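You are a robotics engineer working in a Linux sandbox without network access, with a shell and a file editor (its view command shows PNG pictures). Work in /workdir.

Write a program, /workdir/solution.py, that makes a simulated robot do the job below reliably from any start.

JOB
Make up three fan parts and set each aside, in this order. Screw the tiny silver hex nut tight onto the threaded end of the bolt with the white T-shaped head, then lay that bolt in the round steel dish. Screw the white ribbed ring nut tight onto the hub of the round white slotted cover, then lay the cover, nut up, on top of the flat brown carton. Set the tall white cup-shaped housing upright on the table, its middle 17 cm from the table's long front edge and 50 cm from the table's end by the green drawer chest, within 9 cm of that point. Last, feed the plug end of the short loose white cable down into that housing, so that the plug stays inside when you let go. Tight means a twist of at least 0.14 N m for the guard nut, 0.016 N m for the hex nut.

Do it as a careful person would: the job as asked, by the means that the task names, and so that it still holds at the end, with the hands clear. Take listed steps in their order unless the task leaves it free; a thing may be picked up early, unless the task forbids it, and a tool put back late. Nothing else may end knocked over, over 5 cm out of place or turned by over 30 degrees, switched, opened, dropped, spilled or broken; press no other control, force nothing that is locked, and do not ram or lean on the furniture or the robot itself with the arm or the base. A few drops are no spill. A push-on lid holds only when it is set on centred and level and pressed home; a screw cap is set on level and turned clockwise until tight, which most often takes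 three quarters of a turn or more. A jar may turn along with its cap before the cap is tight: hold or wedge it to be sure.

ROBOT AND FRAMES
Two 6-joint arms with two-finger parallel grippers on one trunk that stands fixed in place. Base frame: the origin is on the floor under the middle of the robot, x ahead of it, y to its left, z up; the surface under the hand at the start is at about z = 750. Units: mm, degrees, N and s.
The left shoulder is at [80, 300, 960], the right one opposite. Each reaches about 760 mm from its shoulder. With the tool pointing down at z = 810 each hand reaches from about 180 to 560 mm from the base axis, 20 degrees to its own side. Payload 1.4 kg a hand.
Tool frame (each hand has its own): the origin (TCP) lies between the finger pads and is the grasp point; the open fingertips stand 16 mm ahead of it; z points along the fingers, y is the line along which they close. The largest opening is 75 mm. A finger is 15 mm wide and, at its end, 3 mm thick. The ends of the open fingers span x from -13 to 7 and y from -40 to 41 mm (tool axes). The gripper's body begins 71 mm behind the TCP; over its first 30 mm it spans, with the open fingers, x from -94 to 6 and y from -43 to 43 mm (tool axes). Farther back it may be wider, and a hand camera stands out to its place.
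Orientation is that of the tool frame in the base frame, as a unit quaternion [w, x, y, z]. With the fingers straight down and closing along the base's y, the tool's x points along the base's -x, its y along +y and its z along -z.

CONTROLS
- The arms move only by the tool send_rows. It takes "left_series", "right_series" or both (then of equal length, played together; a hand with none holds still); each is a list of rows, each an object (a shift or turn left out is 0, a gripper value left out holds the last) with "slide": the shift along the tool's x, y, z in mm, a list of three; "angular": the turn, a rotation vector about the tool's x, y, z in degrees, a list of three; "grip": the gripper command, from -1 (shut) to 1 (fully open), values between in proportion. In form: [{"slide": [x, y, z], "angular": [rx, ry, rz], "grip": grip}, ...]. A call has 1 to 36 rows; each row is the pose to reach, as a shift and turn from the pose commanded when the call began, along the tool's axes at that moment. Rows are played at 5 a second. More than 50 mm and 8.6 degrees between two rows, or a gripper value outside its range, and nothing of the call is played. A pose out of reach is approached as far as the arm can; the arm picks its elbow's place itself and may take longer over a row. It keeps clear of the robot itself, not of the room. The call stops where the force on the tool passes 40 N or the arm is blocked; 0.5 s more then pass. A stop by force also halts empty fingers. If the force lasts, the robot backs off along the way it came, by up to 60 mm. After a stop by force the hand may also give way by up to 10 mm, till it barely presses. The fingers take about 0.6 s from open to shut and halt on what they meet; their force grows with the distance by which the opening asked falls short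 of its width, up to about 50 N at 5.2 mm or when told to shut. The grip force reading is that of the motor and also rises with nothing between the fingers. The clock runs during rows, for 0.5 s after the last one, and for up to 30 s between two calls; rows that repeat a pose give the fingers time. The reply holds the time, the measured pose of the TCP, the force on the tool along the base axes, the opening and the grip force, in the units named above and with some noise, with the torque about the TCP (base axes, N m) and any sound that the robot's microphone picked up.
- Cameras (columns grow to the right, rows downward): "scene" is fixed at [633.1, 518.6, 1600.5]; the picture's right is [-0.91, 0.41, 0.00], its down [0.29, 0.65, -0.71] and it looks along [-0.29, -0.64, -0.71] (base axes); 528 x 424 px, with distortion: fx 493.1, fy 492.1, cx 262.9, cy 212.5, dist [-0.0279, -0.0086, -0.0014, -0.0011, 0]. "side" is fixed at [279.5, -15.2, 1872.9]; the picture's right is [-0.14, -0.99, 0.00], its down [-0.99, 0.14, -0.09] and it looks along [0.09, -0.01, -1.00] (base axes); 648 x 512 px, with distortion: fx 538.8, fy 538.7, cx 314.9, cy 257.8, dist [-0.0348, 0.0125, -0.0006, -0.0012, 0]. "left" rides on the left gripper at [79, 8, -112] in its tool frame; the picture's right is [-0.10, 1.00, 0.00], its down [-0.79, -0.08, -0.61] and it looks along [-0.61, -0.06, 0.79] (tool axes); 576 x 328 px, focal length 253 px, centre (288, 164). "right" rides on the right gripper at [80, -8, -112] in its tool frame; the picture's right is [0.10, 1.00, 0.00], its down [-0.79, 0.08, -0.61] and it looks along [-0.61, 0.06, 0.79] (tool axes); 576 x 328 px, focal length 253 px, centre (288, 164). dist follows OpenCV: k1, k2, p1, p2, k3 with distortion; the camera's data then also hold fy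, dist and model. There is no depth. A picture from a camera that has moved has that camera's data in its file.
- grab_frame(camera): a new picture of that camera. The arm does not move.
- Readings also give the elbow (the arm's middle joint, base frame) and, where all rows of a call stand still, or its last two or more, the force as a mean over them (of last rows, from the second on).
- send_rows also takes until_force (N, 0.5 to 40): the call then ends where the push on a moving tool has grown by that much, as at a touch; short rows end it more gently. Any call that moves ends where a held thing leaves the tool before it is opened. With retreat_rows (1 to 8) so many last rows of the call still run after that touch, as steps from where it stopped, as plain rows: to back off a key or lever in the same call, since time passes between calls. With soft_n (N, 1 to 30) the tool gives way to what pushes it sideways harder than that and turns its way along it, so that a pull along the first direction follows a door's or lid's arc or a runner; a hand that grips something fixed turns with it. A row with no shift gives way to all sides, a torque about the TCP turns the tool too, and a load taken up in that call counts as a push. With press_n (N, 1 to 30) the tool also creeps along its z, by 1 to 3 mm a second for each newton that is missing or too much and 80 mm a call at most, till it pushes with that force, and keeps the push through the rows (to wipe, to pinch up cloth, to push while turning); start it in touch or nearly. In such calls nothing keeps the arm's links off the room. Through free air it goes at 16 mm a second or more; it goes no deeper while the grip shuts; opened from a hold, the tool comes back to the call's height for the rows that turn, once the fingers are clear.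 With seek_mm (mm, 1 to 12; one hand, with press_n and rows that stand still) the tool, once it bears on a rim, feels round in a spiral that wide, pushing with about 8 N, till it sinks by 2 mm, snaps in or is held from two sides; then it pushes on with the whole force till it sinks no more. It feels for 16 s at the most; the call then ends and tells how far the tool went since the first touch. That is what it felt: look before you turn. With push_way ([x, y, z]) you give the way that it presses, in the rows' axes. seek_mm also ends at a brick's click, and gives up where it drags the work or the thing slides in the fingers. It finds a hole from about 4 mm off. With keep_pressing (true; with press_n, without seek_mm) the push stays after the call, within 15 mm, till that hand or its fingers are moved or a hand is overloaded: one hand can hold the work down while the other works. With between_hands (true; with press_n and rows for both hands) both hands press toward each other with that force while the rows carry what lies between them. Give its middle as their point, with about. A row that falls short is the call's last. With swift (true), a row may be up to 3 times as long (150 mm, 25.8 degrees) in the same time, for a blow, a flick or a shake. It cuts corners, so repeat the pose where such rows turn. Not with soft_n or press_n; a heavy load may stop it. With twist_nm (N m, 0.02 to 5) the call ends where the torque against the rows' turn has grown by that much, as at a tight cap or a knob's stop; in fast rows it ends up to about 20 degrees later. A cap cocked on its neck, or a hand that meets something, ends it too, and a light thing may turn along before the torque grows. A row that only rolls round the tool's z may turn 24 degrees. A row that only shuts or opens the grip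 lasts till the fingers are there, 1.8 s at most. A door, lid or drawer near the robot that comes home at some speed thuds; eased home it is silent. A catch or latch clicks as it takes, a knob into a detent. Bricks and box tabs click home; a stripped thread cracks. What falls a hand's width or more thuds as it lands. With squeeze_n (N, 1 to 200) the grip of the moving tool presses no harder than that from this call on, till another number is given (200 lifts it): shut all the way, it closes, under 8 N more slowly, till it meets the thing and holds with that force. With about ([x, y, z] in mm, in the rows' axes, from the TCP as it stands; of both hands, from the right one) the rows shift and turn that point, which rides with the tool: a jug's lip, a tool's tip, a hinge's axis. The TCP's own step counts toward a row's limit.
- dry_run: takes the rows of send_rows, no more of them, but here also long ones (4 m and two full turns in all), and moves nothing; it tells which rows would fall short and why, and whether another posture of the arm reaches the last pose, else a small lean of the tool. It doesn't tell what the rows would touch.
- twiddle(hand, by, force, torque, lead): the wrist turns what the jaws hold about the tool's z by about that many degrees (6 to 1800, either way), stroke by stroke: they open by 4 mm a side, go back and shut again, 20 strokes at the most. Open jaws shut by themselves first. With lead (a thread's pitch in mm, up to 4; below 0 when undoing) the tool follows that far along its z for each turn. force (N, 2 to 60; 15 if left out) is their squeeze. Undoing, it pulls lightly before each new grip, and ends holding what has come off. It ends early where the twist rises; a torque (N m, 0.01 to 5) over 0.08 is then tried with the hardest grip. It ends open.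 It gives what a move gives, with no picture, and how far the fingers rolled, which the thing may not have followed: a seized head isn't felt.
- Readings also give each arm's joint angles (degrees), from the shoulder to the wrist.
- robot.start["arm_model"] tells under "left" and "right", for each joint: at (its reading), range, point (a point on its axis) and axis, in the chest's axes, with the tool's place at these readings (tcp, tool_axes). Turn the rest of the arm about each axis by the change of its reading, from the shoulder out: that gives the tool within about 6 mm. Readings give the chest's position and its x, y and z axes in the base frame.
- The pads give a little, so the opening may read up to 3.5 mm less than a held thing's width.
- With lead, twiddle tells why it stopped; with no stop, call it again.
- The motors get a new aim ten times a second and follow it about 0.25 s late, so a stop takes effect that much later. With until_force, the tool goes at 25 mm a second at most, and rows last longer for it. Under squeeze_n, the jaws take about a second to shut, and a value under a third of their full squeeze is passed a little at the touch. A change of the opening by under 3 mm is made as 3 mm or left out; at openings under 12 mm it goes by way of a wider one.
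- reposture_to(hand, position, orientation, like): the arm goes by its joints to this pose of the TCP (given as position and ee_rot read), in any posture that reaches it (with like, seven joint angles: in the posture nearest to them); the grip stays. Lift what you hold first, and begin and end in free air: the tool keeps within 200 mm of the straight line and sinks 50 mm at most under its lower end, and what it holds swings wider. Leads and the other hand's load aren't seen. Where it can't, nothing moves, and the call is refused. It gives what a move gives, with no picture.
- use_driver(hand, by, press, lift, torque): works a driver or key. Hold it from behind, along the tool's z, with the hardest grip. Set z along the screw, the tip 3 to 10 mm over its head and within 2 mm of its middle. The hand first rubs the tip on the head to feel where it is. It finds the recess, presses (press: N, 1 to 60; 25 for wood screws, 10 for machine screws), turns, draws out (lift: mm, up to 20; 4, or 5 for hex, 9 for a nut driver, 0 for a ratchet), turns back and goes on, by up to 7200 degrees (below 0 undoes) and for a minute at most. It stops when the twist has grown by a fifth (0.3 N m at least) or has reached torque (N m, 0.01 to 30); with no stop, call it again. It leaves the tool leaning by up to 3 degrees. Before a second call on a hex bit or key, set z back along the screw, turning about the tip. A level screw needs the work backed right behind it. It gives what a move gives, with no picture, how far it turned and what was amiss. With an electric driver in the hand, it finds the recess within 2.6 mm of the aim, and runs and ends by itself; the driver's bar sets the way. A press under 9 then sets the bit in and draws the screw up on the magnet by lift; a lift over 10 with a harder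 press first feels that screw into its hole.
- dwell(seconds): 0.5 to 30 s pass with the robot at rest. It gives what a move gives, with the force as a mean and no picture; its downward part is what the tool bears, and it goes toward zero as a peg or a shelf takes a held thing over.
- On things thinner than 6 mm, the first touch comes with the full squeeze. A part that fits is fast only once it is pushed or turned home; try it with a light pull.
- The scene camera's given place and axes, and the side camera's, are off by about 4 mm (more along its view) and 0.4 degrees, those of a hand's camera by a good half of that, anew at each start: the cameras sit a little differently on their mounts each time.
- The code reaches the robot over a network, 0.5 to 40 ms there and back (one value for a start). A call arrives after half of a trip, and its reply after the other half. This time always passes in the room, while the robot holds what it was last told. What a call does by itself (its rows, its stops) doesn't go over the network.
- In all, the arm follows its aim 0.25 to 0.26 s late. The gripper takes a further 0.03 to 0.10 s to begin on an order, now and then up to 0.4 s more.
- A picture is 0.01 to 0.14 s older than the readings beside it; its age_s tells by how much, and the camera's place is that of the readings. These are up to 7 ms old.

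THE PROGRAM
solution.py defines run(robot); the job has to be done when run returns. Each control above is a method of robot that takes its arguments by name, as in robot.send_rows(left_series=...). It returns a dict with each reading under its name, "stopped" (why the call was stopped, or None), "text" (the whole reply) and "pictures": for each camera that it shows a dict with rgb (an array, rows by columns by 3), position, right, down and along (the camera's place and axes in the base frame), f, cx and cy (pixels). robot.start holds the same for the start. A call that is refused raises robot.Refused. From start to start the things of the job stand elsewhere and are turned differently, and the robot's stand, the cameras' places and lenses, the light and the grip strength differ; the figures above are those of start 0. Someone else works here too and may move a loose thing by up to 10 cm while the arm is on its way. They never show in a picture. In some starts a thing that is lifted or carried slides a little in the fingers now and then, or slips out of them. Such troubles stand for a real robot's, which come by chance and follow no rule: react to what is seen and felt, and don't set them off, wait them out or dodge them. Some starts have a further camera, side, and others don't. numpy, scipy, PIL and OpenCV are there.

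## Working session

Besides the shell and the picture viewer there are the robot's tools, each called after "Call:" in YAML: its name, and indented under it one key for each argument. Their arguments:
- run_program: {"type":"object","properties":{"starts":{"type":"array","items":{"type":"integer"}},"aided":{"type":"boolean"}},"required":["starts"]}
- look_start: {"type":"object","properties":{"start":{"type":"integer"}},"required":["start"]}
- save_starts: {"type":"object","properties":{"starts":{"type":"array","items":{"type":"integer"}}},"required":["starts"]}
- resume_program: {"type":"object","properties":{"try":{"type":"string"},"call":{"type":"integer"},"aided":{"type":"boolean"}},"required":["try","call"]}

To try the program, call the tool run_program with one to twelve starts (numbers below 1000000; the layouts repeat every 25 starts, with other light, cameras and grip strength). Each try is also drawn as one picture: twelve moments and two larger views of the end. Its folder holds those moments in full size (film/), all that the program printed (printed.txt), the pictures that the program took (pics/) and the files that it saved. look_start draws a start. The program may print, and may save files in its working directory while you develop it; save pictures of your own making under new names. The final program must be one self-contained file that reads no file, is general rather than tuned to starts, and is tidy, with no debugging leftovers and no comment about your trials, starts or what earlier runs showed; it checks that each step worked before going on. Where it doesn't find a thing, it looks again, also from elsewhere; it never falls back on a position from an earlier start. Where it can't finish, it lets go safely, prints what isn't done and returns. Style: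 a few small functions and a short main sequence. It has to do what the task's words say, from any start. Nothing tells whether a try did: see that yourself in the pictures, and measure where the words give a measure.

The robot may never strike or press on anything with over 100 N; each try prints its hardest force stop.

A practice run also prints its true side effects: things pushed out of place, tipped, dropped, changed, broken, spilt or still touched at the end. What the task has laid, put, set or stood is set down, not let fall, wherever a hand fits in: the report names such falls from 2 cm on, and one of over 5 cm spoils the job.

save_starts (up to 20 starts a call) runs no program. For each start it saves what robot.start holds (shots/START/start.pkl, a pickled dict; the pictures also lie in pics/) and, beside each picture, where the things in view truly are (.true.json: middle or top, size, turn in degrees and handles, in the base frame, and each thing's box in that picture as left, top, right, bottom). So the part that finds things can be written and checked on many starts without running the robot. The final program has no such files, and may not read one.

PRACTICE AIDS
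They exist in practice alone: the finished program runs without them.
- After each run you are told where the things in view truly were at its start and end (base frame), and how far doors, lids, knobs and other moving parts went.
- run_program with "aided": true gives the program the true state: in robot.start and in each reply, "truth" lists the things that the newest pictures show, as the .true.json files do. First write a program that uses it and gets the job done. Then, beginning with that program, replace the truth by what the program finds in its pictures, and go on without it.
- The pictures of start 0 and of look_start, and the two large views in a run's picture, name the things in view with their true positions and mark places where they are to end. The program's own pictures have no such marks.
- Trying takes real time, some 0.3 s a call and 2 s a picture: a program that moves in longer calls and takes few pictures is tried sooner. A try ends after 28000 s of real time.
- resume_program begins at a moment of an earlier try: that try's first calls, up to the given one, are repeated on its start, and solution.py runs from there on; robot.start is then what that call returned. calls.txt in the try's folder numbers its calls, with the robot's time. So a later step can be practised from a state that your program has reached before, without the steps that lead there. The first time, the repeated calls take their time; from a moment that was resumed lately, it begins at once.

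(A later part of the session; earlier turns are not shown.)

```bash
cd /workdir/dev; sed -n 1,300p job.py
```

```text
# ---------------------------------------------------------------- the hex nut and the bolt

SHANK = np.array([[36, 0, -8], [9, 0, -5.2]])  # its tip, and its root near the head, in the lying bolt's axes
NUT_PADS = np.array([2.5, 0, 11])              # where the nut's lower face is between the fingers while it is run down
FIRST_ROLL, LAST_ROLL = -80, 100
HEX_ROLL = -20                                 # farther back than this, the two grippers' bodies would touch


def axis_frame(arm, tip, root):
    """A frame at the tip of a thread, z into it, turned so that the arm can roll far both ways."""
    z, x = (root - tip) / norm(root - tip), -heading(arm.outward(pose(tip)))
    y = np.cross(z, x) / norm(np.cross(z, x))
    return pose(tip, np.c_[np.cross(y, z), y, z])


def on_axis(axis, point, height, roll):
    """The tool pose that puts one of its points on a thread's axis, at a height above the tip."""
    return axis @ pose([0, 0, -height], turn([0, 0, roll])) @ pose(-np.asarray(point))


def can_roll(arm, axis, heights, least=12):
    frames = [on_axis(axis, NUT_PADS, height, roll) for height in heights for roll in range(FIRST_ROLL, LAST_ROLL + 1, 45)]
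    return all(first_clear(arm, [frame], least=least) is not None for frame in frames)


def roll_about(arm, axis):
    return bearing(axis[:3, :3].T @ arm.aimed[:3, 0])


def roll_to(arm, axis, point, height, start, end, pace=8):
    rolls = np.linspace(start, end, int(abs(end - start) / pace) + 2)[1:]
    arm.play(arm.trace([on_axis(axis, point, height, roll) for roll in rolls]))


def present_bolt(bench):
    """Hold the bolt, shank up, where the right hand can work on it."""
    left, right = bench.arms
    for inward, y, z, lean in product((70, 40, 100, 0), (-120, -150, -180), (870, 890), (80, 72)):
        point = np.array([bench.front + inward, y, z])
        frame = pose(point, downward(left.outward(pose(point)), lean))
        axis = axis_frame(right, *apply(frame @ left.load.held, SHANK))
        if first_clear(left, [frame], (0, -15), least=12) is not None and can_roll(right, axis, (40, -15)):
            log('station', point, lean)  #DEV
            left.travel(frame)
            return left.settle(frame, 5, 1)
    raise Trouble("there is no room to put the nut on")


def sight_shank(bench, point):
    """Find the shank's axis from several sides, and the views that it took."""
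    left, right = bench.arms
    ends, views = apply(left.tool @ left.load.held, SHANK), []
    for roll in (100, 50, -50, 0):
        right.travel(on_axis(axis_frame(right, *ends), point, 32, roll))
        views.append(View(right))
    pixels = np.array([shank_pixels(view, ends) for view in views])
    tip, root = (crossing(views, pixels[:, end], [1, 1, 1, 4]) for end in (0, 1))
    log('shank', tip - ends[0], norm(tip - root), np.degrees((root - tip) / norm(root - tip) - (ends[1] - ends[0]) / 27.1), [v.pixels(tip) - p[0] for v, p in zip(views, pixels)])  #DEV
    if norm(tip - ends[0]) > 20 or not 20 < norm(tip - root) < 36:
        raise Trouble("the bolt's shank is not where it should be")
    return inverse(left.tool) @ axis_frame(right, tip, root), views


def start_hex_nut(bench):
    """Press the nut on the shank's tip, turn it on, and pull to feel that it has caught. Returns the shank's axis."""
    left, right = bench.arms
    for inward in (1.8, 3.5, 0):  # the hand gives way outward as it presses
        shank, views = sight_shank(bench, [2.5, 0, 16])
        nut = seen_in_hand(right, NUT_FACE, views) + [0, 0, 5]
        axis = left.tool @ shank @ pose([inward, 0, 0])
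        right.settle(on_axis(axis, nut, 7, HEX_ROLL), 1.0)
        def st(t): log(t, apply(inverse(left.tool @ shank) @ right.tool, nut), right.opening, tr('hex nut'), tr('wing bolt'))  #DEV
        log('nut', nut, right.load.held[:3, 3], apply(inverse(left.tool @ shank) @ right.tool, nut))  #DEV
        lowered = right.line(on_axis(axis, nut, -9, HEX_ROLL), 2.5)
        right.play(lowered + right.wiggle(lowered[-1], 0.7, 6))
        st('pressed')  #DEV
        roll_to(right, axis, nut, -9, HEX_ROLL, LAST_ROLL, 6)
        pressed = inverse(left.tool @ shank) @ right.tool
        st('turned')  #DEV
        right.glide(on_axis(axis, nut, 14, LAST_ROLL), 3)
        st('pulled')  #DEV
        if gap(pressed, inverse(left.tool @ shank) @ right.tool)[2] < 5:
            right.glide(on_axis(axis, nut, -3, LAST_ROLL), 3)
            right.load = None
            return shank
        log('did not catch')  #DEV
        right.glide(on_axis(axis, nut, 32, LAST_ROLL), 10)
    raise Trouble("the hex nut did not catch")


def turn_hex_nut(bench, shank):
    """Turn the nut on by one stroke. A tight nut stays behind, and its corners prise the fingers apart: returns if it did."""
    left, right = bench.arms
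    right.grip(28)
    axis, height = left.tool @ shank, -2 - min(bench.hex_turned / 360, 5)
    roll = roll_about(right, axis)
    right.play(right.line(on_axis(axis, NUT_PADS, 20, roll), 12))
    roll_to(right, axis, NUT_PADS, 20, roll, HEX_ROLL)
    right.settle(on_axis(axis, NUT_PADS, 12, HEX_ROLL), 2, 2)
    lowered = right.line(on_axis(axis, NUT_PADS, height, HEX_ROLL), 5)
    right.play(lowered + right.wiggle(lowered[-1], 0.8, 4))
    right.grip(0, squeeze_n=25)
    log('regrip', bench.hex_turned, right.opening, apply(inverse(left.tool @ shank) @ right.tool, NUT_PADS), right.moment, tr('hex nut'), tr('wing bolt'))  #DEV
    if not 7.5 < right.opening < 13:
        raise Trouble("the fingers missed the hex nut on the bolt")
    last = LAST_ROLL - (30 if right.opening > 10.6 else 0)  # held by its corners: stop so that the next grip meets flats
    step, narrowest = last - HEX_ROLL if bench.hex_turned < 1650 else 15, right.opening
    for roll in range(HEX_ROLL, last, step):
        roll_to(right, axis, NUT_PADS, height, roll, roll + step, 6)
        bench.hex_turned, narrowest = bench.hex_turned + step, min(narrowest, right.opening)
        if step == 15: log('    ', bench.hex_turned, right.opening, round(right.moment @ axis[:3, 2], 2), tr('hex nut'))  #DEV
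        if step == 15 and right.opening > narrowest + 0.5 > 8:
            return True
    return False


def fit_hex_nut(bench):
    left, right = bench.arms
    loose = not bench.hex_turned and bench.finds(HEX_NUT)
    take(left, BOLT)
    if loose:
        take(right, HEX_NUT)
    park(right)
    present_bolt(bench)
    shank = start_hex_nut(bench) if loose else sight_shank(bench, NUT_PADS)[0]
    for _ in range(26):
        if turn_hex_nut(bench, shank) and turn_hex_nut(bench, shank):
            back_off(right)
            log('done', tr('hex nut'), tr('wing bolt'))  #DEV
            return
    raise Trouble("the hex nut does not get tight")


def back_off(arm):
    """Open the fingers and draw the hand back."""
    arm.grip(min(arm.opening + 22, 75))
    here = arm.aimed
    for frame in (here @ pose([0, 0, -50]), shifted(here, 50 * UP), here @ pose([0, 0, -25])):
        angles = arm.solve(frame, arm.angles, 0.4)
        if angles is not None and not arm.meets_body(angles):
            return arm.glide(frame, 12)


def bolt_in_dish(arm):
    """Look into the dish from where the hand is, or else from elsewhere."""
    bench, point = arm.bench, arm.bench.place_of(DISH)[:3, 3]
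    for swerve in (None, 0, 30, -30):
        for view in [located_view(arm)] if swerve is None else look_from(arm, point, swerve):
            if bench.notice(DISH, [view], point) and contrast_in_dish(view, bench.places[DISH]) > 0.6:
                log('contrast', contrast_in_dish(view, bench.places[DISH]))  #DEV
                return True
    return False


def dish_release(arm, dish):
    """A pose that lays the bolt on the dish's floor: as upright as the reach allows, and rolled if the camera needs room."""
    def release(roll, lean, swerve):
        yaw = arm.outward(dish) + swerve
        axes = downward(yaw, lean) @ turn([0, 0, roll])
        middle = axes @ [-11, 0, 13] + (6 + lean / 5) * heading(yaw)
        lowest = min(axes[2] @ corner for corner in product((8, -5), (24, -24), (18,)))
        return pose(np.r_[(dish[:3, 3] - middle)[:2], TABLE + 9 - lowest], axes)
    for margin, rolls in ((1.0, [0]), (0.6, [0, 40, -40])):
        frames = (release(*choice) for choice in product(rolls, range(10, 66, 5), (0, 20, -20)))
        frame = first_clear(arm, frames, (HOVER, -8), least=4, margin=margin)
        if frame is not None:
            return frame
    return None


def lay_bolt_in_dish(bench):
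    def plan(dish, arms):
        for arm in arms:
            frame = dish_release(arm, dish)
            if frame is not None:
                return arm, frame
        raise Unreachable("the dish is out of reach")
    arm, _ = plan(bench.place_of(DISH), bench.arms)
    if not bench.left.load and bolt_in_dish(arm):
        return
    if not arm.load:
        park(arm)
        put_aside(arm.other, np.array([bench.front + 60, -60]))
        take(arm, BOLT)
    approach(bench, DISH, lambda dish: plan(dish, [arm]))
    lay_down(*plan(bench.places[DISH], [arm]))
    if not bolt_in_dish(arm):
        raise Trouble("the bolt is not to be seen in the dish")


# ---------------------------------------------------------------- the ring nut and the cover

def hub_axis(arm, cover):
    tip = np.r_[cover[:2, 3], 780]
    return axis_frame(arm, tip, tip - UP)


def workable(arm, cover, least):
    return can_roll(arm, hub_axis(arm, cover), (50, 0), least) and can_roll(arm, hub_axis(arm, cover), (-52,), -99)


def over_hub(arm, point, roll):
    """Hover over the cover with a point of the tool on the hub's axis. Returns that axis."""
    def plan(cover):
        if not workable(arm, cover, 4):
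            raise Unreachable("there is no room to turn the ring nut")
        return arm, on_axis(hub_axis(arm, cover), point, -12, roll)
    approach(arm.bench, COVER, plan)
    return hub_axis(arm, arm.bench.places[COVER])


def cover_unmoved(before, after, axis):
    """Whether two pictures of a hand's camera show the cover's slots at the same place."""
    after.camera = before.camera
    grid = level_grid(axis[:2, 3], 50, 1, COVER.height)
    (first, seen), (second, _) = before.sample(grid, "shade"), after.sample(grid, "shade")
    seen &= band(norm((grid - axis[:3, 3])[..., :2], axis=2), 28, 48)
    log('likeness', seen.sum(), np.corrcoef(first[seen], second[seen])[0, 1])  #DEV
    return np.corrcoef(first[seen], second[seen])[0, 1] > 0.6


def start_ring_nut(bench):
    """Set the nut on the hub, give it half a turn, and lift it to see that the cover comes along."""
    arm, cover = bench.right, bench.places[COVER]
    nut = seen_in_hand(arm, RING_HOLE, [View(arm)]) + [0, 0, RING_NUT.height - TABLE]
    axis = over_hub(arm, nut, FIRST_ROLL)
    if norm(gap(cover, bench.places[COVER])) < 12:  # it was seen better before the nut hid it
        axis = hub_axis(arm, cover)
    axis = axis @ pose([2, 0, 0])  # the hand gives way outward as it presses
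    def st(t): log(t, apply(inverse(axis) @ arm.tool, nut), arm.force, round(arm.moment[2], 2), tr('guard nut'), tr('front cover'))  #DEV
    arm.settle(on_axis(axis, nut, 8, FIRST_ROLL), 1.2)
    st('above')  #DEV
    arm.settle(on_axis(axis, nut, -7, FIRST_ROLL), tries=1)
    st('on')  #DEV
    arm.glide(on_axis(axis, nut, -16, FIRST_ROLL), 4)
    roll_to(arm, axis, nut, -16, FIRST_ROLL, LAST_ROLL)
    st('turned')  #DEV
    arm.glide(on_axis(axis, nut, -5, LAST_ROLL), 6)
    resting = View(arm)
    arm.glide(on_axis(axis, nut, 22, LAST_ROLL), 6)
    st('lifted')  #DEV
    if not cover_unmoved(resting, View(arm), axis):
        arm.glide(on_axis(axis, nut, 45, LAST_ROLL), 10)
        raise Trouble("the ring nut did not catch")
    arm.glide(on_axis(axis, nut, -10, LAST_ROLL), 4)
    arm.load = None


def press_down(arm, axis, height, force):
    """Push on the gripped nut with about this force. Returns the height that it took to aim at."""
    idle = arm.force[2]
    for depth in range(14, 50, 5):
        arm.glide(on_axis(axis, PAD, height - depth, FIRST_ROLL), 5)
        if arm.force[2] - idle > force:
            break
    return height - depth


def run_ring_nut_down(bench):
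    """Turn the nut on by half turns, pressing so that the table holds the cover, until the twist is well over tight."""
    arm = bench.right
    for _ in range(10):
        arm.grip(72)
        axis, height = hub_axis(arm, bench.places[COVER]), 4 - min(bench.ring_turned / 120, 5)
        roll_to(arm, axis, PAD, height + 4, LAST_ROLL, FIRST_ROLL - 8)
        roll_to(arm, axis, PAD, height + 4, FIRST_ROLL - 8, FIRST_ROLL)
        idle = arm.moment[2]
        cover = find(COVER._replace(least=0.4), [View(arm)], axis[:3, 3], 30)
        if cover is None:
            raise Trouble("the cover is not under the hand")
        bench.places[COVER], axis = cover, hub_axis(arm, cover)
        arm.settle(on_axis(axis, PAD, height, FIRST_ROLL), tries=1)
        arm.grip(0, squeeze_n=200)
        log('regrip', bench.ring_turned, arm.opening, idle, apply(inverse(axis) @ arm.tool, PAD), tr('guard nut'), tr('front cover'))  #DEV
        if not 38 < arm.opening < 52:
            raise Trouble("the fingers missed the ring nut on the hub")
        pressed, twists = press_down(arm, axis, height, 11 if bench.ring_turned < 500 else 18), [0]
        for roll in range(FIRST_ROLL, LAST_ROLL, 30):
            roll_to(arm, axis, PAD, pressed, roll, roll + 30)
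            bench.ring_turned += 30
            twists.append(arm.moment[2] - idle)
            log('   ', bench.ring_turned, round(twists[-1], 2), pressed, arm.force, tr('guard nut'), tr('front cover'))  #DEV
            if bench.ring_turned > 640 and min(twists[-2:]) > 0.2:
                return arm.glide(on_axis(axis, PAD, height, roll + 30), 8)
        arm.glide(on_axis(axis, PAD, height, LAST_ROLL), 8)
    raise Trouble("the ring nut does not get tight")


def fit_ring_nut(bench):
    arm = bench.right
    park(bench.left)
    look_at(arm, HOUSING)
    if not workable(arm, look_at(arm, COVER), 14):
        bring_near(arm, COVER, lambda cover: workable(arm, cover, 25))
        look_at(arm, COVER)
    if not bench.ring_turned and bench.finds(RING_NUT):
        take(arm, RING_NUT)
        start_ring_nut(bench)
    else:
        arm.glide(on_axis(over_hub(arm, PAD, LAST_ROLL), PAD, 8, LAST_ROLL), 10)
```

```bash
cd /workdir/dev; sed -n 301,600p job.py; cat wrap.py build.py
```

```text
    run_ring_nut_down(bench)
    back_off(arm)


def lay_cover_on_carton(bench):
    park(bench.right)
    carton = look_at(bench.left, CARTON)
    targets = [apply(carton, [x, 0, COVER.height - TABLE]) for x in (0, -20, 20, -40, 40)]
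    try:
        arm = move(bench, COVER, targets)
    except Unreachable:
        move(bench, COVER, bench.spots(COVER, np.array([bench.front + 90, 0]))[:12:4])
        arm = move(bench, COVER, targets)
    views = look_from(arm, bench.places[COVER][:3, 3])
    cover = find(COVER._replace(height=targets[0][2]), views, targets[0], 120)
    if cover is None or beside(CARTON, carton, cover[None, :3, 3] + [[0, 30, 0], [0, -30, 0]]).max() > 0:
        bench.places[COVER][2, 3] = COVER.height
        raise Trouble("the cover is not on the carton")


# ---------------------------------------------------------------- the housing and the cable

def housing_goal(bench):
    return np.array([bench.front + 170, bench.end - 500, HOUSING.height])


def housing_placed(bench):
    return norm(bench.places[HOUSING][:3, 3] - housing_goal(bench)) < 72


def stand_housing(bench):
    goal = housing_goal(bench)
    park(bench.left)
    look_at(bench.right, HOUSING)
    if not housing_placed(bench):
        spots = [spot for spot in bench.spots(HOUSING, goal, 8) if norm(spot - goal) < 56]
        look_at(move(bench, HOUSING, spots[::3] or [goal]), HOUSING)
    if not housing_placed(bench):
        raise Trouble("the housing does not stand at its place")


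PLUG_DROP = 155  # about how far the plug's tip hangs below fingers that hold the cable's other end


def cable_grasps(arm, picks):
    """Poses that grip the cable at one of these points of it, each with the cable's own pose there, x toward its nearer end."""
    points = arm.bench.cable
    for pick, about, lean in product(picks, (180, 0), (0, 12, 24)):
        yaw = bearing(points[min(pick + 2, len(points) - 1)] - points[max(pick - 2, 0)]) + (180 if pick < 19 else 0)
        place = pose(points[pick], turn([0, 0, yaw]))
        grasp = pose(points[pick], downward(yaw + about, lean)) @ pose(-PAD)
        fingers = apply(grasp, [[0, 0, 0], [0, 0, -42], [-40, 0, -42]]) * [1, 1, 0] + (TABLE + 55) * UP
        if arm.bench.room(fingers).min() > 48 and first_clear(arm, [grasp], (HOVER, -8)) is not None:
            yield grasp, place


def grip_cable(arm, grasp, place):
    hover(arm, grasp, GRIPS[CABLE].opening)
    grid = apply(place, level_grid((0, 0), (20, 34), 1, 0))
    across = slender(*located_view(arm).sample(grid, CABLE.layer), 19, 0.35)[:, 14:27].mean(1)
    log('cable there', np.nonzero(across > 0.5)[0] - 34)  #DEV
    if across.max() < 0.5:
        raise Trouble("the cable is no longer where it was")
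    aside = place[:3, 1] * min(np.nonzero(across > 0.5)[0] - 34, key=abs)
    grasp, place = shifted(grasp, aside), shifted(place, aside)
    land(arm, grasp, 4)
    arm.grip(0, squeeze_n=200)
    log('holding cable', arm.opening)  #DEV
    if not GRIPS[CABLE].least < arm.opening < GRIPS[CABLE].most:
        raise Trouble("the fingers missed the cable")
    arm.load = Load(CABLE, inverse(arm.tool) @ place, arm.tool, np.zeros((1, 4)))
    del arm.bench.places[CABLE]
    arm.bench.cable = np.zeros((0, 3))
    arm.glide(shifted(grasp, HOVER * UP), 12)


def cable_release(arm, held):
    """The pose at which a hand leaves the cable stretched out on the open table, or None."""
    middle = np.array([arm.bench.front + 135, arm.bench.end - 790, CABLE.height])
    frames = (pose(middle + 80 * heading(way), turn([0, 0, way])) @ inverse(held) for way in (-90, 90, -120, 120, 180))
    return first_clear(arm, frames, (HOVER, -8))


def lay_cable_out(arm):
    """Draw the held cable out straight and let go of it. Where it hangs, its free end touches down first."""
    release = cable_release(arm, arm.load.held)
    if release is None:
        return put_aside(arm)
    end = release @ arm.load.held
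    if arm.tool[2, 3] > TABLE + PLUG_DROP:
        arm.travel(shifted(release, (PLUG_DROP + 20) * UP - 120 * end[:3, 0]))
        arm.glide(shifted(release, HOVER * UP), 10)
    set_down(arm, release)
    arm.bench.places[CABLE] = pose(apply(end, [-80, 0, 0]))


def take_cable(arm):
    """Grip the cable near its bare end. Where that end is out of reach, first draw the cable out by its other end."""
    for _ in range(3):
        look_at(arm, CABLE)
        count = len(arm.bench.cable)
        for grasp, place in cable_grasps(arm, [count - 6] if count > CABLE_POINTS else []):
            return grip_cable(arm, grasp, place)
        for grasp, place in cable_grasps(arm, range(3, min(count, 19), 3)):
            if cable_release(arm, inverse(grasp) @ place) is not None:
                grip_cable(arm, grasp, place)
                lay_cable_out(arm)
                break
    raise Trouble("the cable's end is not to be reached")


def dangling(arm, point, lean, roll):
    """The hand's pose at a point, rolled so that its camera sees what hangs from the fingers."""
    return pose(point, downward(arm.outward(pose(point)), lean) @ turn([0, 0, roll]))


def below_hand(arm, frame):
    """About where the plug's tip hangs: the stiff cable leaves the fingers sideways and then bends down."""
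    return frame[:3, 3] - 50 * (frame @ arm.load.held)[:3, 0] * [1, 1, 0] + 8 * heading(arm.outward(frame)) - PLUG_DROP * UP


def against(arm, backdrop, height, lean, roll):
    """The hand's pose at which its camera sees the plug in front of this point of the table."""
    frame = dangling(arm, np.r_[backdrop, height], lean, roll)
    camera = (frame @ arm.mount)[:3, 3]
    behind = meet_level(pose(camera), below_hand(arm, frame) - camera)
    return dangling(arm, np.r_[2 * backdrop - behind[:2], height], lean, roll)


def hanging_plug(arm, views):
    """Where the plug's tip hangs, in the tool's axes, or None. The cable is what stays white while the table passes behind it."""
    masks = []
    for view in views:
        tool = view.camera @ inverse(arm.mount)
        grid = apply(pose(below_hand(arm, tool), turn([0, 0, arm.outward(tool)])), level_grid((0, 0), 45, 1, 0))
        masks.append(cv2.dilate(slender(*view.sample(grid, CABLE.layer), 27), np.ones((9, 9))))
    count, labels, sizes, _ = cv2.connectedComponentsWithStats(np.uint8(np.median(masks, 0)))
    if count < 2 or sizes[1:, cv2.CC_STAT_AREA].max() < 600:
        log('plug hidden', sizes[1:, cv2.CC_STAT_AREA])  #DEV
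        return None
    points = grid[labels == 1 + sizes[1:, cv2.CC_STAT_AREA].argmax()]
    remote = norm(view.pixels(points) - view.pixels(tool[:3, 3]), axis=1)
    tip = points[remote > remote.max() - 8].mean(0)
    log('plug tip', len(points), tip, tip - below_hand(arm, tool), tool[:3, 3], tr('cable plug'))  #DEV
    return apply(inverse(tool), tip)


def steady_view(arm, frame):
    arm.travel(frame)
    arm.grip(0)
    return View(arm)


def lower_cable(arm, above, top):
    """Lower the plug into the housing, then the fingers to its mouth, and let go."""
    lows = (pose(np.r_[(3 * top + above[:3, 3])[:2] / 4, z], above[:3, :3]) for z in range(885, 940, 10))
    low = first_clear(arm, lows)
    if low is None:
        raise Unreachable("the fingers don't get down to the housing")
    arm.glide(shifted(above, -110 * UP), 6)
    arm.glide(low, 6)
    log('low', arm.tool[:3, 3], arm.opening, tr('cable plug'))  #DEV
    if arm.opening < GRIPS[CABLE].least:
        raise Trouble("the cable has slipped from the fingers")
    arm.grip(30)
    arm.load = None
    arm.glide(shifted(low, 130 * UP), 10)


def plug_over(arm, top):
    """The hand's pose that lets the plug hang over a point, leaning far enough to reach there and to see the plug."""
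    roll, farthest = np.copysign(90, arm.angles[5]), top + 40 * heading(arm.outward(pose(top)))
    backdrops = np.array([arm.bench.front, arm.bench.end]) + [(150, -790), (110, -740), (160, -690)]
    leans = [lean for lean in range(28, 71, 6) if arm.solve(dangling(arm, farthest, lean, roll)) is not None]
    for lean in leans[:5:2]:
        tip = hanging_plug(arm, [steady_view(arm, against(arm, backdrop, top[2], lean, roll)) for backdrop in backdrops])
        if tip is not None:
            log('over', lean, top, tr('cable plug'), tr('motor cowl'))  #DEV
            axes = dangling(arm, top, lean, roll)[:3, :3]
            return pose(top - axes @ tip * [1, 1, 0], axes)
    raise Trouble("the plug is not to be seen below the hand")


def aim_plug(arm):
    """Hold the plug over the housing, and follow the housing if it has been moved. Returns the hand's pose and the point aimed at."""
    for _ in range(3):
        top = np.r_[arm.bench.places[HOUSING][:2, 3], HOUSING.bulk[3] + PLUG_DROP + 35]
        above = plug_over(arm, top)
        if not arm.bench.notice(HOUSING, [steady_view(arm, above)], top):
            break
        if norm(arm.bench.places[HOUSING][:2, 3] - top[:2]) < 20:
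            return above, top
        if not housing_placed(arm.bench):
            break
    raise Trouble("the housing is no longer at its place")


def feed_cable(bench):
    """Let the cable hang from its bare end, see where the plug is, and lower that to the housing's floor."""
    arm = bench.right
    stand_housing(bench)
    take_cable(arm)
    above, top = aim_plug(arm)
    lower_cable(arm, above, top)
    stand_housing(bench)
    if len(trace_cable(search_views(arm), top, 130, bench.front)):
        raise Trouble("the cable lies beside the housing")
    log('end', tr('cable plug'), tr('motor cowl'))  #DEV


# ---------------------------------------------------------------- the job

def recover(bench):
    """After a mishap: note where a dropped thing may lie, set down what is still held and draw the hands back."""
    for arm in (bench.right, bench.left):
        if arm.load and arm.opening < GRIPS[arm.load.kind].least:
            kind, arm.load = arm.load.kind, None
            bench.places[kind] = pose(np.r_[arm.tool[:2, 3], kind.height])
        if not arm.load:
            back_off(arm)
    for arm in (bench.right, bench.left):
        if not arm.load or arm.load.kind in (BOLT, HEX_NUT):
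            park(arm)
    for arm in (bench.right, bench.left):
        if arm.load and arm.load.kind is CABLE:
            lay_cable_out(arm)
        put_aside(arm)
        park(arm)


def let_go(bench):
    """The last resort: lower what a hand still holds until it rests on something, and open the fingers."""
    for arm in bench.arms:
        if arm.load:
            height, arm.load = arm.aimed[2, 3] - arm.load.grasp[2, 3], None
            try:
                arm.glide(shifted(arm.aimed, -height * UP), 5)
            finally:
                back_off(arm)


def succeeds(action, bench):
    """Whether an action gets through; if not, say why."""
    try:
        action(bench)
        return True
    except (Trouble, bench.robot.Refused, ValueError, LookupError, cv2.error) as trouble:
        print(f"{action.__name__}: {trouble}")
        log('TROUBLE', action.__name__, repr(trouble), '' if isinstance(trouble, Trouble) else __import__('traceback').format_exc()[-900:])  #DEV
        return False


def attempt(step, bench, tries=6):
    for _ in range(tries):
        if succeeds(step, bench):
            return True
        if not any(succeeds(remedy, bench) for remedy in (recover, recover, recover, let_go, let_go)):
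            break
    return False


STEPS = {fit_hex_nut: "screw the hex nut onto the bolt", lay_bolt_in_dish: "lay the bolt in the dish",
         fit_ring_nut: "screw the ring nut onto the cover", lay_cover_on_carton: "lay the cover on the carton",
         stand_housing: "stand the housing at its place", feed_cable: "feed the plug into the housing"}


def run(robot):
    bench = Bench(robot)
    left_to_do = dict(STEPS)
    if attempt(Bench.survey, bench, 2):
        for step in STEPS:
            if not attempt(step, bench):
                break
            del left_to_do[step]
    print("Not done: " + "; ".join(left_to_do.values()) if left_to_do else "The job is done.")

# ---- development wrapper: record / replay
import pickle, os, time, zlib, sys
np.set_printoptions(precision=2, suppress=True, linewidth=170)
class Rec:
    def __init__(s, robot, replay=None, upto=0):
        s.robot=robot; s.calls=[]; s.old=None; s.upto=upto; s.n=0
        s.Refused=getattr(robot,'Refused',Exception)
        if replay:
            s.start,s.old=pickle.load(open(replay,'rb'))
        else: s.start=robot.start
        s.last=s.start; s.truth={}
    def __getattr__(s,name):
        def call(**kw):
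            if s.old is not None and s.n<s.upto:
                n,k,d=s.old[s.n]
                assert n==name,('replay diverged',s.n,n,name)
            else:
                if s.robot is None: raise SystemExit('end of replay')
                d=getattr(s.robot,name)(**kw)
            s.n+=1; s.calls.append((name,kw,d))
            if 'time' in d: s.last=d
            for t in d.get('truth',[]) or []: s.truth[t['name']]=t
            return d
        return call
    def save(s): pickle.dump((s.start,s.calls),open('rec.pkl','wb'))
OUT=None; REC=None
def log(*a):
    print(f'[{REC.n} {REC.last["time"]:.0f}s]',*a,file=OUT,flush=True)
def tr(name):
    t=REC.truth.get(name)
    return None if t is None else (t.get('centre',t.get('top')),t.get('yaw'),t.get('tilt'))
COVERS=[[343.0, -184.0], [359.0, -120.0], [346.0, -174.0], [350.0, -72.0], [351.0, -208.0], [401.0, -139.0], [485.0, -273.0], [327.0, -238.0], [439.0, -122.0], [410.0, -181.0], [313.0, -215.0], [388.0, -142.0], [482.0, -225.0], [361.0, -186.0], [390.0, -73.0], [439.0, -209.0], [387.0, -105.0], [289.0, -118.0], [356.0, -192.0], [408.0, -130.0], [407.0, -111.0], [479.0, -155.0], [280.0, -222.0], [381.0, -221.0], [315.0, -144.0]]
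def layout():
    c=[t['centre'][:2] for t in REC.start['truth'] if t['name']=='front cover'][0];return int(norm(np.subtract(COVERS,c),axis=1).argmin())
_main=run
def run(robot):
    global OUT,REC
    OUT=open('out.txt','w') if robot is not None else sys.stdout
    REC=Rec(robot,*REPLAY)
    try: _main(REC)
    except Exception:
        import traceback;log(traceback.format_exc()[-1500:])
    finally:
        if robot is not None: REC.save()
import sys
# build.py part1,part2 [run upto]
parts=sys.argv[1].split(',')
rep=(f'/workdir/runs/{sys.argv[2]}/rec.pkl',int(sys.argv[3])) if len(sys.argv)>2 else ()
src='\n\n'.join(open(f'/workdir/dev/{p}.py').read() for p in parts)+f'\nREPLAY={rep!r}\n'+open('/workdir/dev/wrap.py').read()
open('/workdir/solution.py','w').write(src)
```

```bash
cd /workdir/runs; grep -n -B8 -A8 "TROUBLE" 036_start168/out.txt | cut -c1-260; echo ------; grep -n -A40 "holding cable" 036_start177/out.txt | cut -c1-240 | head -90
```

```text
62-[249 600s]      1995 9.9 -0.05 ([324.0, -138.0, 891.0], -21.0, 16)
63-[250 601s]      2010 9.9 -0.04 ([324.0, -138.0, 891.0], -36.0, 16)
64-[251 602s]      2025 9.9 -0.07 ([324.0, -138.0, 891.0], -51.0, 16)
65-[252 603s]      2040 9.9 -0.08 ([324.0, -138.0, 891.0], -67.0, 16)
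66-[258 617s] regrip 2040 9.9 [-0.97  0.91  6.08] [ 0.05 -0.04  0.02] ([323.0, -139.0, 892.0], -67.0, 16) ([321.0, -135.0, 875.0], 31.0, 16)
67-[259 619s]      2055 10.7 -0.27 ([321.0, -140.0, 893.0], -71.0, 16)
68-[265 631s] regrip 2055 9.9 [ 0.06 -0.11  5.84] [-0.02 -0.03  0.05] ([321.0, -141.0, 893.0], -68.0, 16) ([319.0, -137.0, 876.0], 30.0, 16)
69-[266 632s]      2070 10.7 -0.31 ([320.0, -141.0, 894.0], -71.0, 16)
70:[267 634s] TROUBLE fit_hex_nut Trouble("right hand out of reach, approached as far as the arm can: row 1 (row 1: the arm can't take that pose from this posture; short by 0.0 mm and 3.0 degrees)") 
71-[276 656s] set down bolt [-3.4   0.79 -1.9   0.47  0.46 -0.32] [-1.6  1.3  4. ]
72-[282 671s] located 125 [-0.43  0.32 -0.23  0.05 -0.06 -0.04]
73-[282 671s] bolt [358.7  105.16 761.  ] 328.5 0.9
74-[286 680s] landed [ 0.1   0.34 -0.18]
75-[287 682s] holding bolt 31.7
76-[290 684s] station [ 311. -120.  870.] 80
77-[300 708s] shank [-0.67 -0.54  2.48] 28.642468407878667 [ 2.56 -3.45 -1.05] [array([3.12, 3.41]), array([-1.67,  2.92]), array([-2.  , -1.41]), array([ 2.19, -1.05])]
78-[306 720s] regrip 2070 9.9 [-0.15  0.52  5.48] [ 0.03 -0.06  0.02] ([319.0, -140.0, 895.0], -67.0, 11) ([317.0, -137.0, 879.0], 30.0, 11)
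------
149:[423 955s] holding cable 2.4
150-[433 970s] plug tip 1077 [ 403.05 -339.4   943.03] [14.27 15.89 -0.  ] [ 364.98 -400.1  1098.03] ([397.0, -369.0, 978.0], 125.0, 81)
151-[433 970s] over 28 [ 405.9   -51.25 1102.  ] ([397.0, -369.0, 978.0], 125.0, 81) ([408.0, -56.0, 831.0], -140.0, 0)
152-[436 975s] housing [403.88 -50.81 898.  ] 218.5 0.53
153-[436 975s] TROUBLE feed_cable Trouble('rehearsed: lay the cable down') 
154-[444 992s] set down cable [-1.31  0.05 -0.17  0.13  0.89  0.23] [-1.1  2.   6.7]
155-[450 1007s] located 290 [-0.18 -0.91 -1.08 -0.07 -0.01 -0.04]
156-[450 1007s] housing [406.15 -51.15 898.  ] 213.0 0.61
157-[453 1012s] located 331 [ 1.53  1.08 -0.39  0.2   0.07  0.19]
158-[453 1012s] line 41 [ 429.5 -316.   753. ] [ 370.64 -446.79  753.  ] 11.5 [5.12 5.47]
159-[455 1017s] located 89 [ 0.1   2.34  2.2  -0.08 -0.08  0.03]
160-[455 1017s] cable there [-3 -2 -1  0  1]
161-[459 1028s] landed [ 1.72 -1.46 -1.26]
162:[460 1030s] holding cable 2.4
163-[470 1045s] plug hidden [38 20 53]
164-[479 1057s] plug hidden [333]
165-[488 1068s] plug hidden [292]
166-[488 1068s] TROUBLE feed_cable Trouble('the plug is not to be seen below the hand') 
167-[494 1084s] set down cable [-1.41 -1.28  0.01  0.2   0.75 -0.2 ] [-1.5  1.1  8.1]
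168-[500 1098s] located 236 [-0.87 -1.38 -1.43 -0.07 -0.02 -0.12]
169-[500 1098s] housing [405.83 -51.54 898.  ] 225.5 0.64
170-[503 1103s] located 341 [ 1.64  0.49 -0.29  0.21  0.08  0.14]
171-[503 1103s] line 41 [ 409.72 -310.08  753.  ] [ 369.57 -447.79  753.  ] 11.4 [5.23 5.54]
172-[505 1108s] located 97 [-0.01 -0.13  2.31  0.08 -0.18  0.1 ]
173-[505 1108s] cable there [-7 -6 -5 -4 -3 -2]
174-[509 1119s] landed [ 0.92 -1.05 -2.09]
175:[510 1121s] holding cable 2.8
176-[520 1136s] plug tip 1858 [ 328.47 -233.28  945.84] [-18.6   -6.52   0.  ] [ 352.82 -271.96 1100.84] ([353.0, -229.0, 996.0], -175.0, 79)
177-[520 1136s] over 28 [ 405.83  -51.54 1102.  ] ([353.0, -229.0, 996.0], -175.0, 79) ([408.0, -56.0, 831.0], -140.0, 0)
178-[523 1140s] housing [405.8  -50.64 898.  ] 213.0 0.37
179-[525 1150s] low [415.82 -56.1  889.77] 2.8 ([396.0, -19.0, 785.0], -145.0, 79)
180-[529 1160s] located 257 [-0.35 -1.04 -1.08 -0.05 -0.01 -0.21]
181-[529 1160s] housing [406.62 -51.12 898.  ] 211.5 0.6
182-[531 1164s] located 330 [1.33 0.86 0.3  0.06 0.06 0.2 ]
183-[533 1170s] located 236 [ 0.47 -0.01  0.48  0.05 -0.06 -0.2 ]
184-[535 1174s] located 191 [-1.29 -0.51 -0.06 -0.15 -0.05 -0.08]
185-[537 1179s] located 346 [ 0.45  0.27  0.33 -0.08 -0.01  0.24]
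186-[539 1184s] located 293 [ 0.47 -0.24  0.3   0.04 -0.    0.12]
187-[541 1189s] located 293 [-0.16 -0.49  0.07 -0.03  0.   -0.24]
188-[543 1194s] located 295 [ 0.28  1.65 -0.33  0.04  0.02  0.12]
189-[545 1199s] located 266 [ 1.06  0.43  0.73  0.    0.07 -0.09]
190-[547 1204s] located 251 [0.23 1.94 0.5  0.02 0.05 0.07]
191-[548 1209s] end ([390.0, -22.0, 766.0], -132.0, 33) ([408.0, -57.0, 831.0], -140.0, 0)
```

```bash
cd /workdir/runs; grep -n -A50 "holding cable" 036_start184/out.txt | cut -c1-240 | head -90; cat ../dev/x5.py; ls 036_start184 | head -20
```

```text
156:[440 987s] holding cable 2.6
157-[450 1002s] plug tip 1438 [ 371.66 -247.06  945.03] [  0.22 -14.19  -0.  ] [ 346.06 -189.1  1100.03] ([367.0, -241.0, 954.0], 105.0, 92)
158-[450 1002s] over 28 [ 414.24   -9.15 1102.  ] ([367.0, -241.0, 954.0], 105.0, 92) ([409.0, -13.0, 831.0], -128.0, 0)
159-[453 1006s] housing [412.55  -8.14 898.  ] 237.0 0.47
160-[453 1006s] TROUBLE feed_cable Trouble('rehearsed: lay the cable down') 
161-[461 1025s] set down cable [-3.64 -0.5  -0.38 -0.25  0.87  0.3 ] [-0.3  0.5  5.5]
162-[467 1039s] located 228 [ 0.18 -0.73 -0.31 -0.09 -0.07 -0.12]
163-[467 1039s] housing [414.64  -8.68 898.  ] 241.5 0.63
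164-[470 1044s] located 396 [1.83 0.65 0.53 0.14 0.07 0.19]
165-[470 1044s] line 41 [ 381.91 -392.54  753.  ] [ 377.43 -196.    753.  ] 11.5 [6.19 6.5 ]
166-[472 1049s] located 94 [-0.03 -1.16  1.24  0.13  0.06 -0.18]
167-[472 1049s] cable there [1 2 3 4 5 6]
168-[475 1057s] landed [ 1.21 -0.67 -1.86]
169:[476 1059s] holding cable 2.4
170-[486 1073s] plug hidden [ 76 141]
171-[495 1084s] plug hidden [285  90]
172-[504 1096s] plug hidden [351  62]
173-[504 1096s] TROUBLE feed_cable Trouble('the plug is not to be seen below the hand') 
174-[510 1113s] set down cable [-1.97 -0.28 -0.06 -0.01  0.61  0.09] [-0.1 -0.1  6. ]
175-[516 1128s] located 222 [ 0.03 -0.48 -0.78 -0.06 -0.12 -0.12]
176-[516 1128s] housing [413.96  -9.11 898.  ] 238.5 0.65
177-[519 1133s] located 401 [1.49 0.86 0.27 0.07 0.1  0.15]
178-[519 1133s] line 40 [ 387.97 -206.82  753.  ] [ 380.64 -396.71  753.  ] 10.4 [6.7  7.06]
179-[521 1138s] located 146 [-0.31  1.92  0.53  0.16  0.11  0.13]
180-[521 1138s] cable there [-9 -8 -7 -6 -5 -4]
181-[524 1146s] landed [ 1.45 -0.82 -1.92]
182:[525 1148s] holding cable 2.4
183-[535 1162s] plug hidden []
184-[544 1174s] plug hidden []
185-[553 1186s] plug hidden []
186-[553 1186s] TROUBLE feed_cable Trouble('the plug is not to be seen below the hand') 
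187-[559 1201s] set down cable [-2.3   0.15  0.06  0.28  0.63  0.08] [-1.4 -0.1  5.6]
188-[565 1216s] located 231 [ 0.01 -0.67 -0.61 -0.08 -0.01 -0.15]
189-[565 1216s] housing [414.64  -8.45 898.  ] 241.5 0.63
190-[568 1221s] located 388 [1.56 0.59 0.28 0.13 0.06 0.16]
191-[568 1221s] line 39 [ 365.36 -218.9   753.  ] [ 374.79 -398.57  753.  ] 11.3 [6.68 7.13]
192-[570 1226s] located 154 [-0.42  1.77  0.42  0.13  0.08  0.08]
193-[570 1226s] cable there [-13 -12 -11 -10  -9  -8  -7]
194-[573 1235s] landed [ 0.66 -0.77 -4.85]
195:[574 1236s] holding cable 0.0
196-[574 1236s] TROUBLE feed_cable Trouble('the fingers missed the cable') 
197-[580 1251s] located 212 [-0.06 -0.99 -0.86 -0.01 -0.07 -0.14]
198-[580 1251s] housing [414.08  -9.11 898.  ] 238.5 0.64
199-[583 1256s] located 385 [1.78 0.49 0.54 0.13 0.1  0.2 ]
200-[583 1256s] line 38 [ 484.32 -274.69  753.  ] [ 375.85 -394.88  753.  ] 9.1 [6.   6.07]
201-[585 1262s] located 114 [-0.34  1.71  0.77 -0.02 -0.02  0.04]
202-[585 1262s] cable there [-2 -1  0  1  2  3]
203-[589 1274s] landed [ 0.84 -1.04 -2.12]
204:[590 1275s] holding cable 2.4
205-[600 1290s] plug tip 1125 [ 404.36 -310.43  943.9 ] [-3.25 -2.16 -0.  ] [ 391.47 -356.25 1098.9 ] ([404.0, -318.0, 957.0], -103.0, 90)
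206-[600 1290s] over 28 [ 414.08   -9.11 1102.  ] ([404.0, -318.0, 957.0], -103.0, 90) ([409.0, -13.0, 831.0], -128.0, 0)
207-[603 1295s] housing [411.42  -8.45 898.  ] 231.5 0.65
208-[605 1305s] low [422.09 -16.54 890.61] 2.4 ([410.0, 16.0, 772.0], 36.0, 50)
209-[609 1314s] located 226 [-0.55  0.11 -0.97 -0.1  -0.06  0.17]
210-[609 1314s] housing [414.23  -8.97 898.  ] 240.0 0.48
211-[611 1320s] located 345 [ 0.89  0.74 -0.21  0.03  0.08  0.08]
212-[613 1325s] located 243 [ 0.1  -0.4   0.35  0.09 -0.1  -0.21]
213-[615 1330s] located 236 [ 0.18 -0.79  0.21 -0.06  0.   -0.11]
214-[617 1335s] located 426 [ 0.12  0.05 -0.36 -0.04 -0.03  0.22]
215-[619 1340s] located 333 [ 0.1   0.25  0.17  0.03 -0.02  0.16]
216-[621 1344s] located 301 [ 0.19 -0.65  0.37  0.02  0.06 -0.17]
217-[623 1350s] located 320 [-0.05  1.41 -0.15  0.02 -0.08  0.11]
218-[625 1356s] located 268 [ 1.24  1.07 -0.13 -0.02  0.03 -0.17]
219-[627 1360s] located 342 [-0.75  1.08 -0.32 -0.02 -0.09  0.05]
220-[628 1366s] end ([410.0, 12.0, 773.0], 18.0, 55) ([409.0, -13.0, 831.0], -128.0, 0)
# rehearsal: the hanging cable has to be laid down once
_aim=aim_plug;ONCE=[]
def aim_plug(arm):
    r=_aim(arm)
    if layout() in (2,6,9,16) and not ONCE:
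        ONCE.append(1);raise Trouble('rehearsed: lay the cable down')
    return r
calls.txt
film
film.png
out.txt
pics
printed.txt
rec.pkl
solution.py
```

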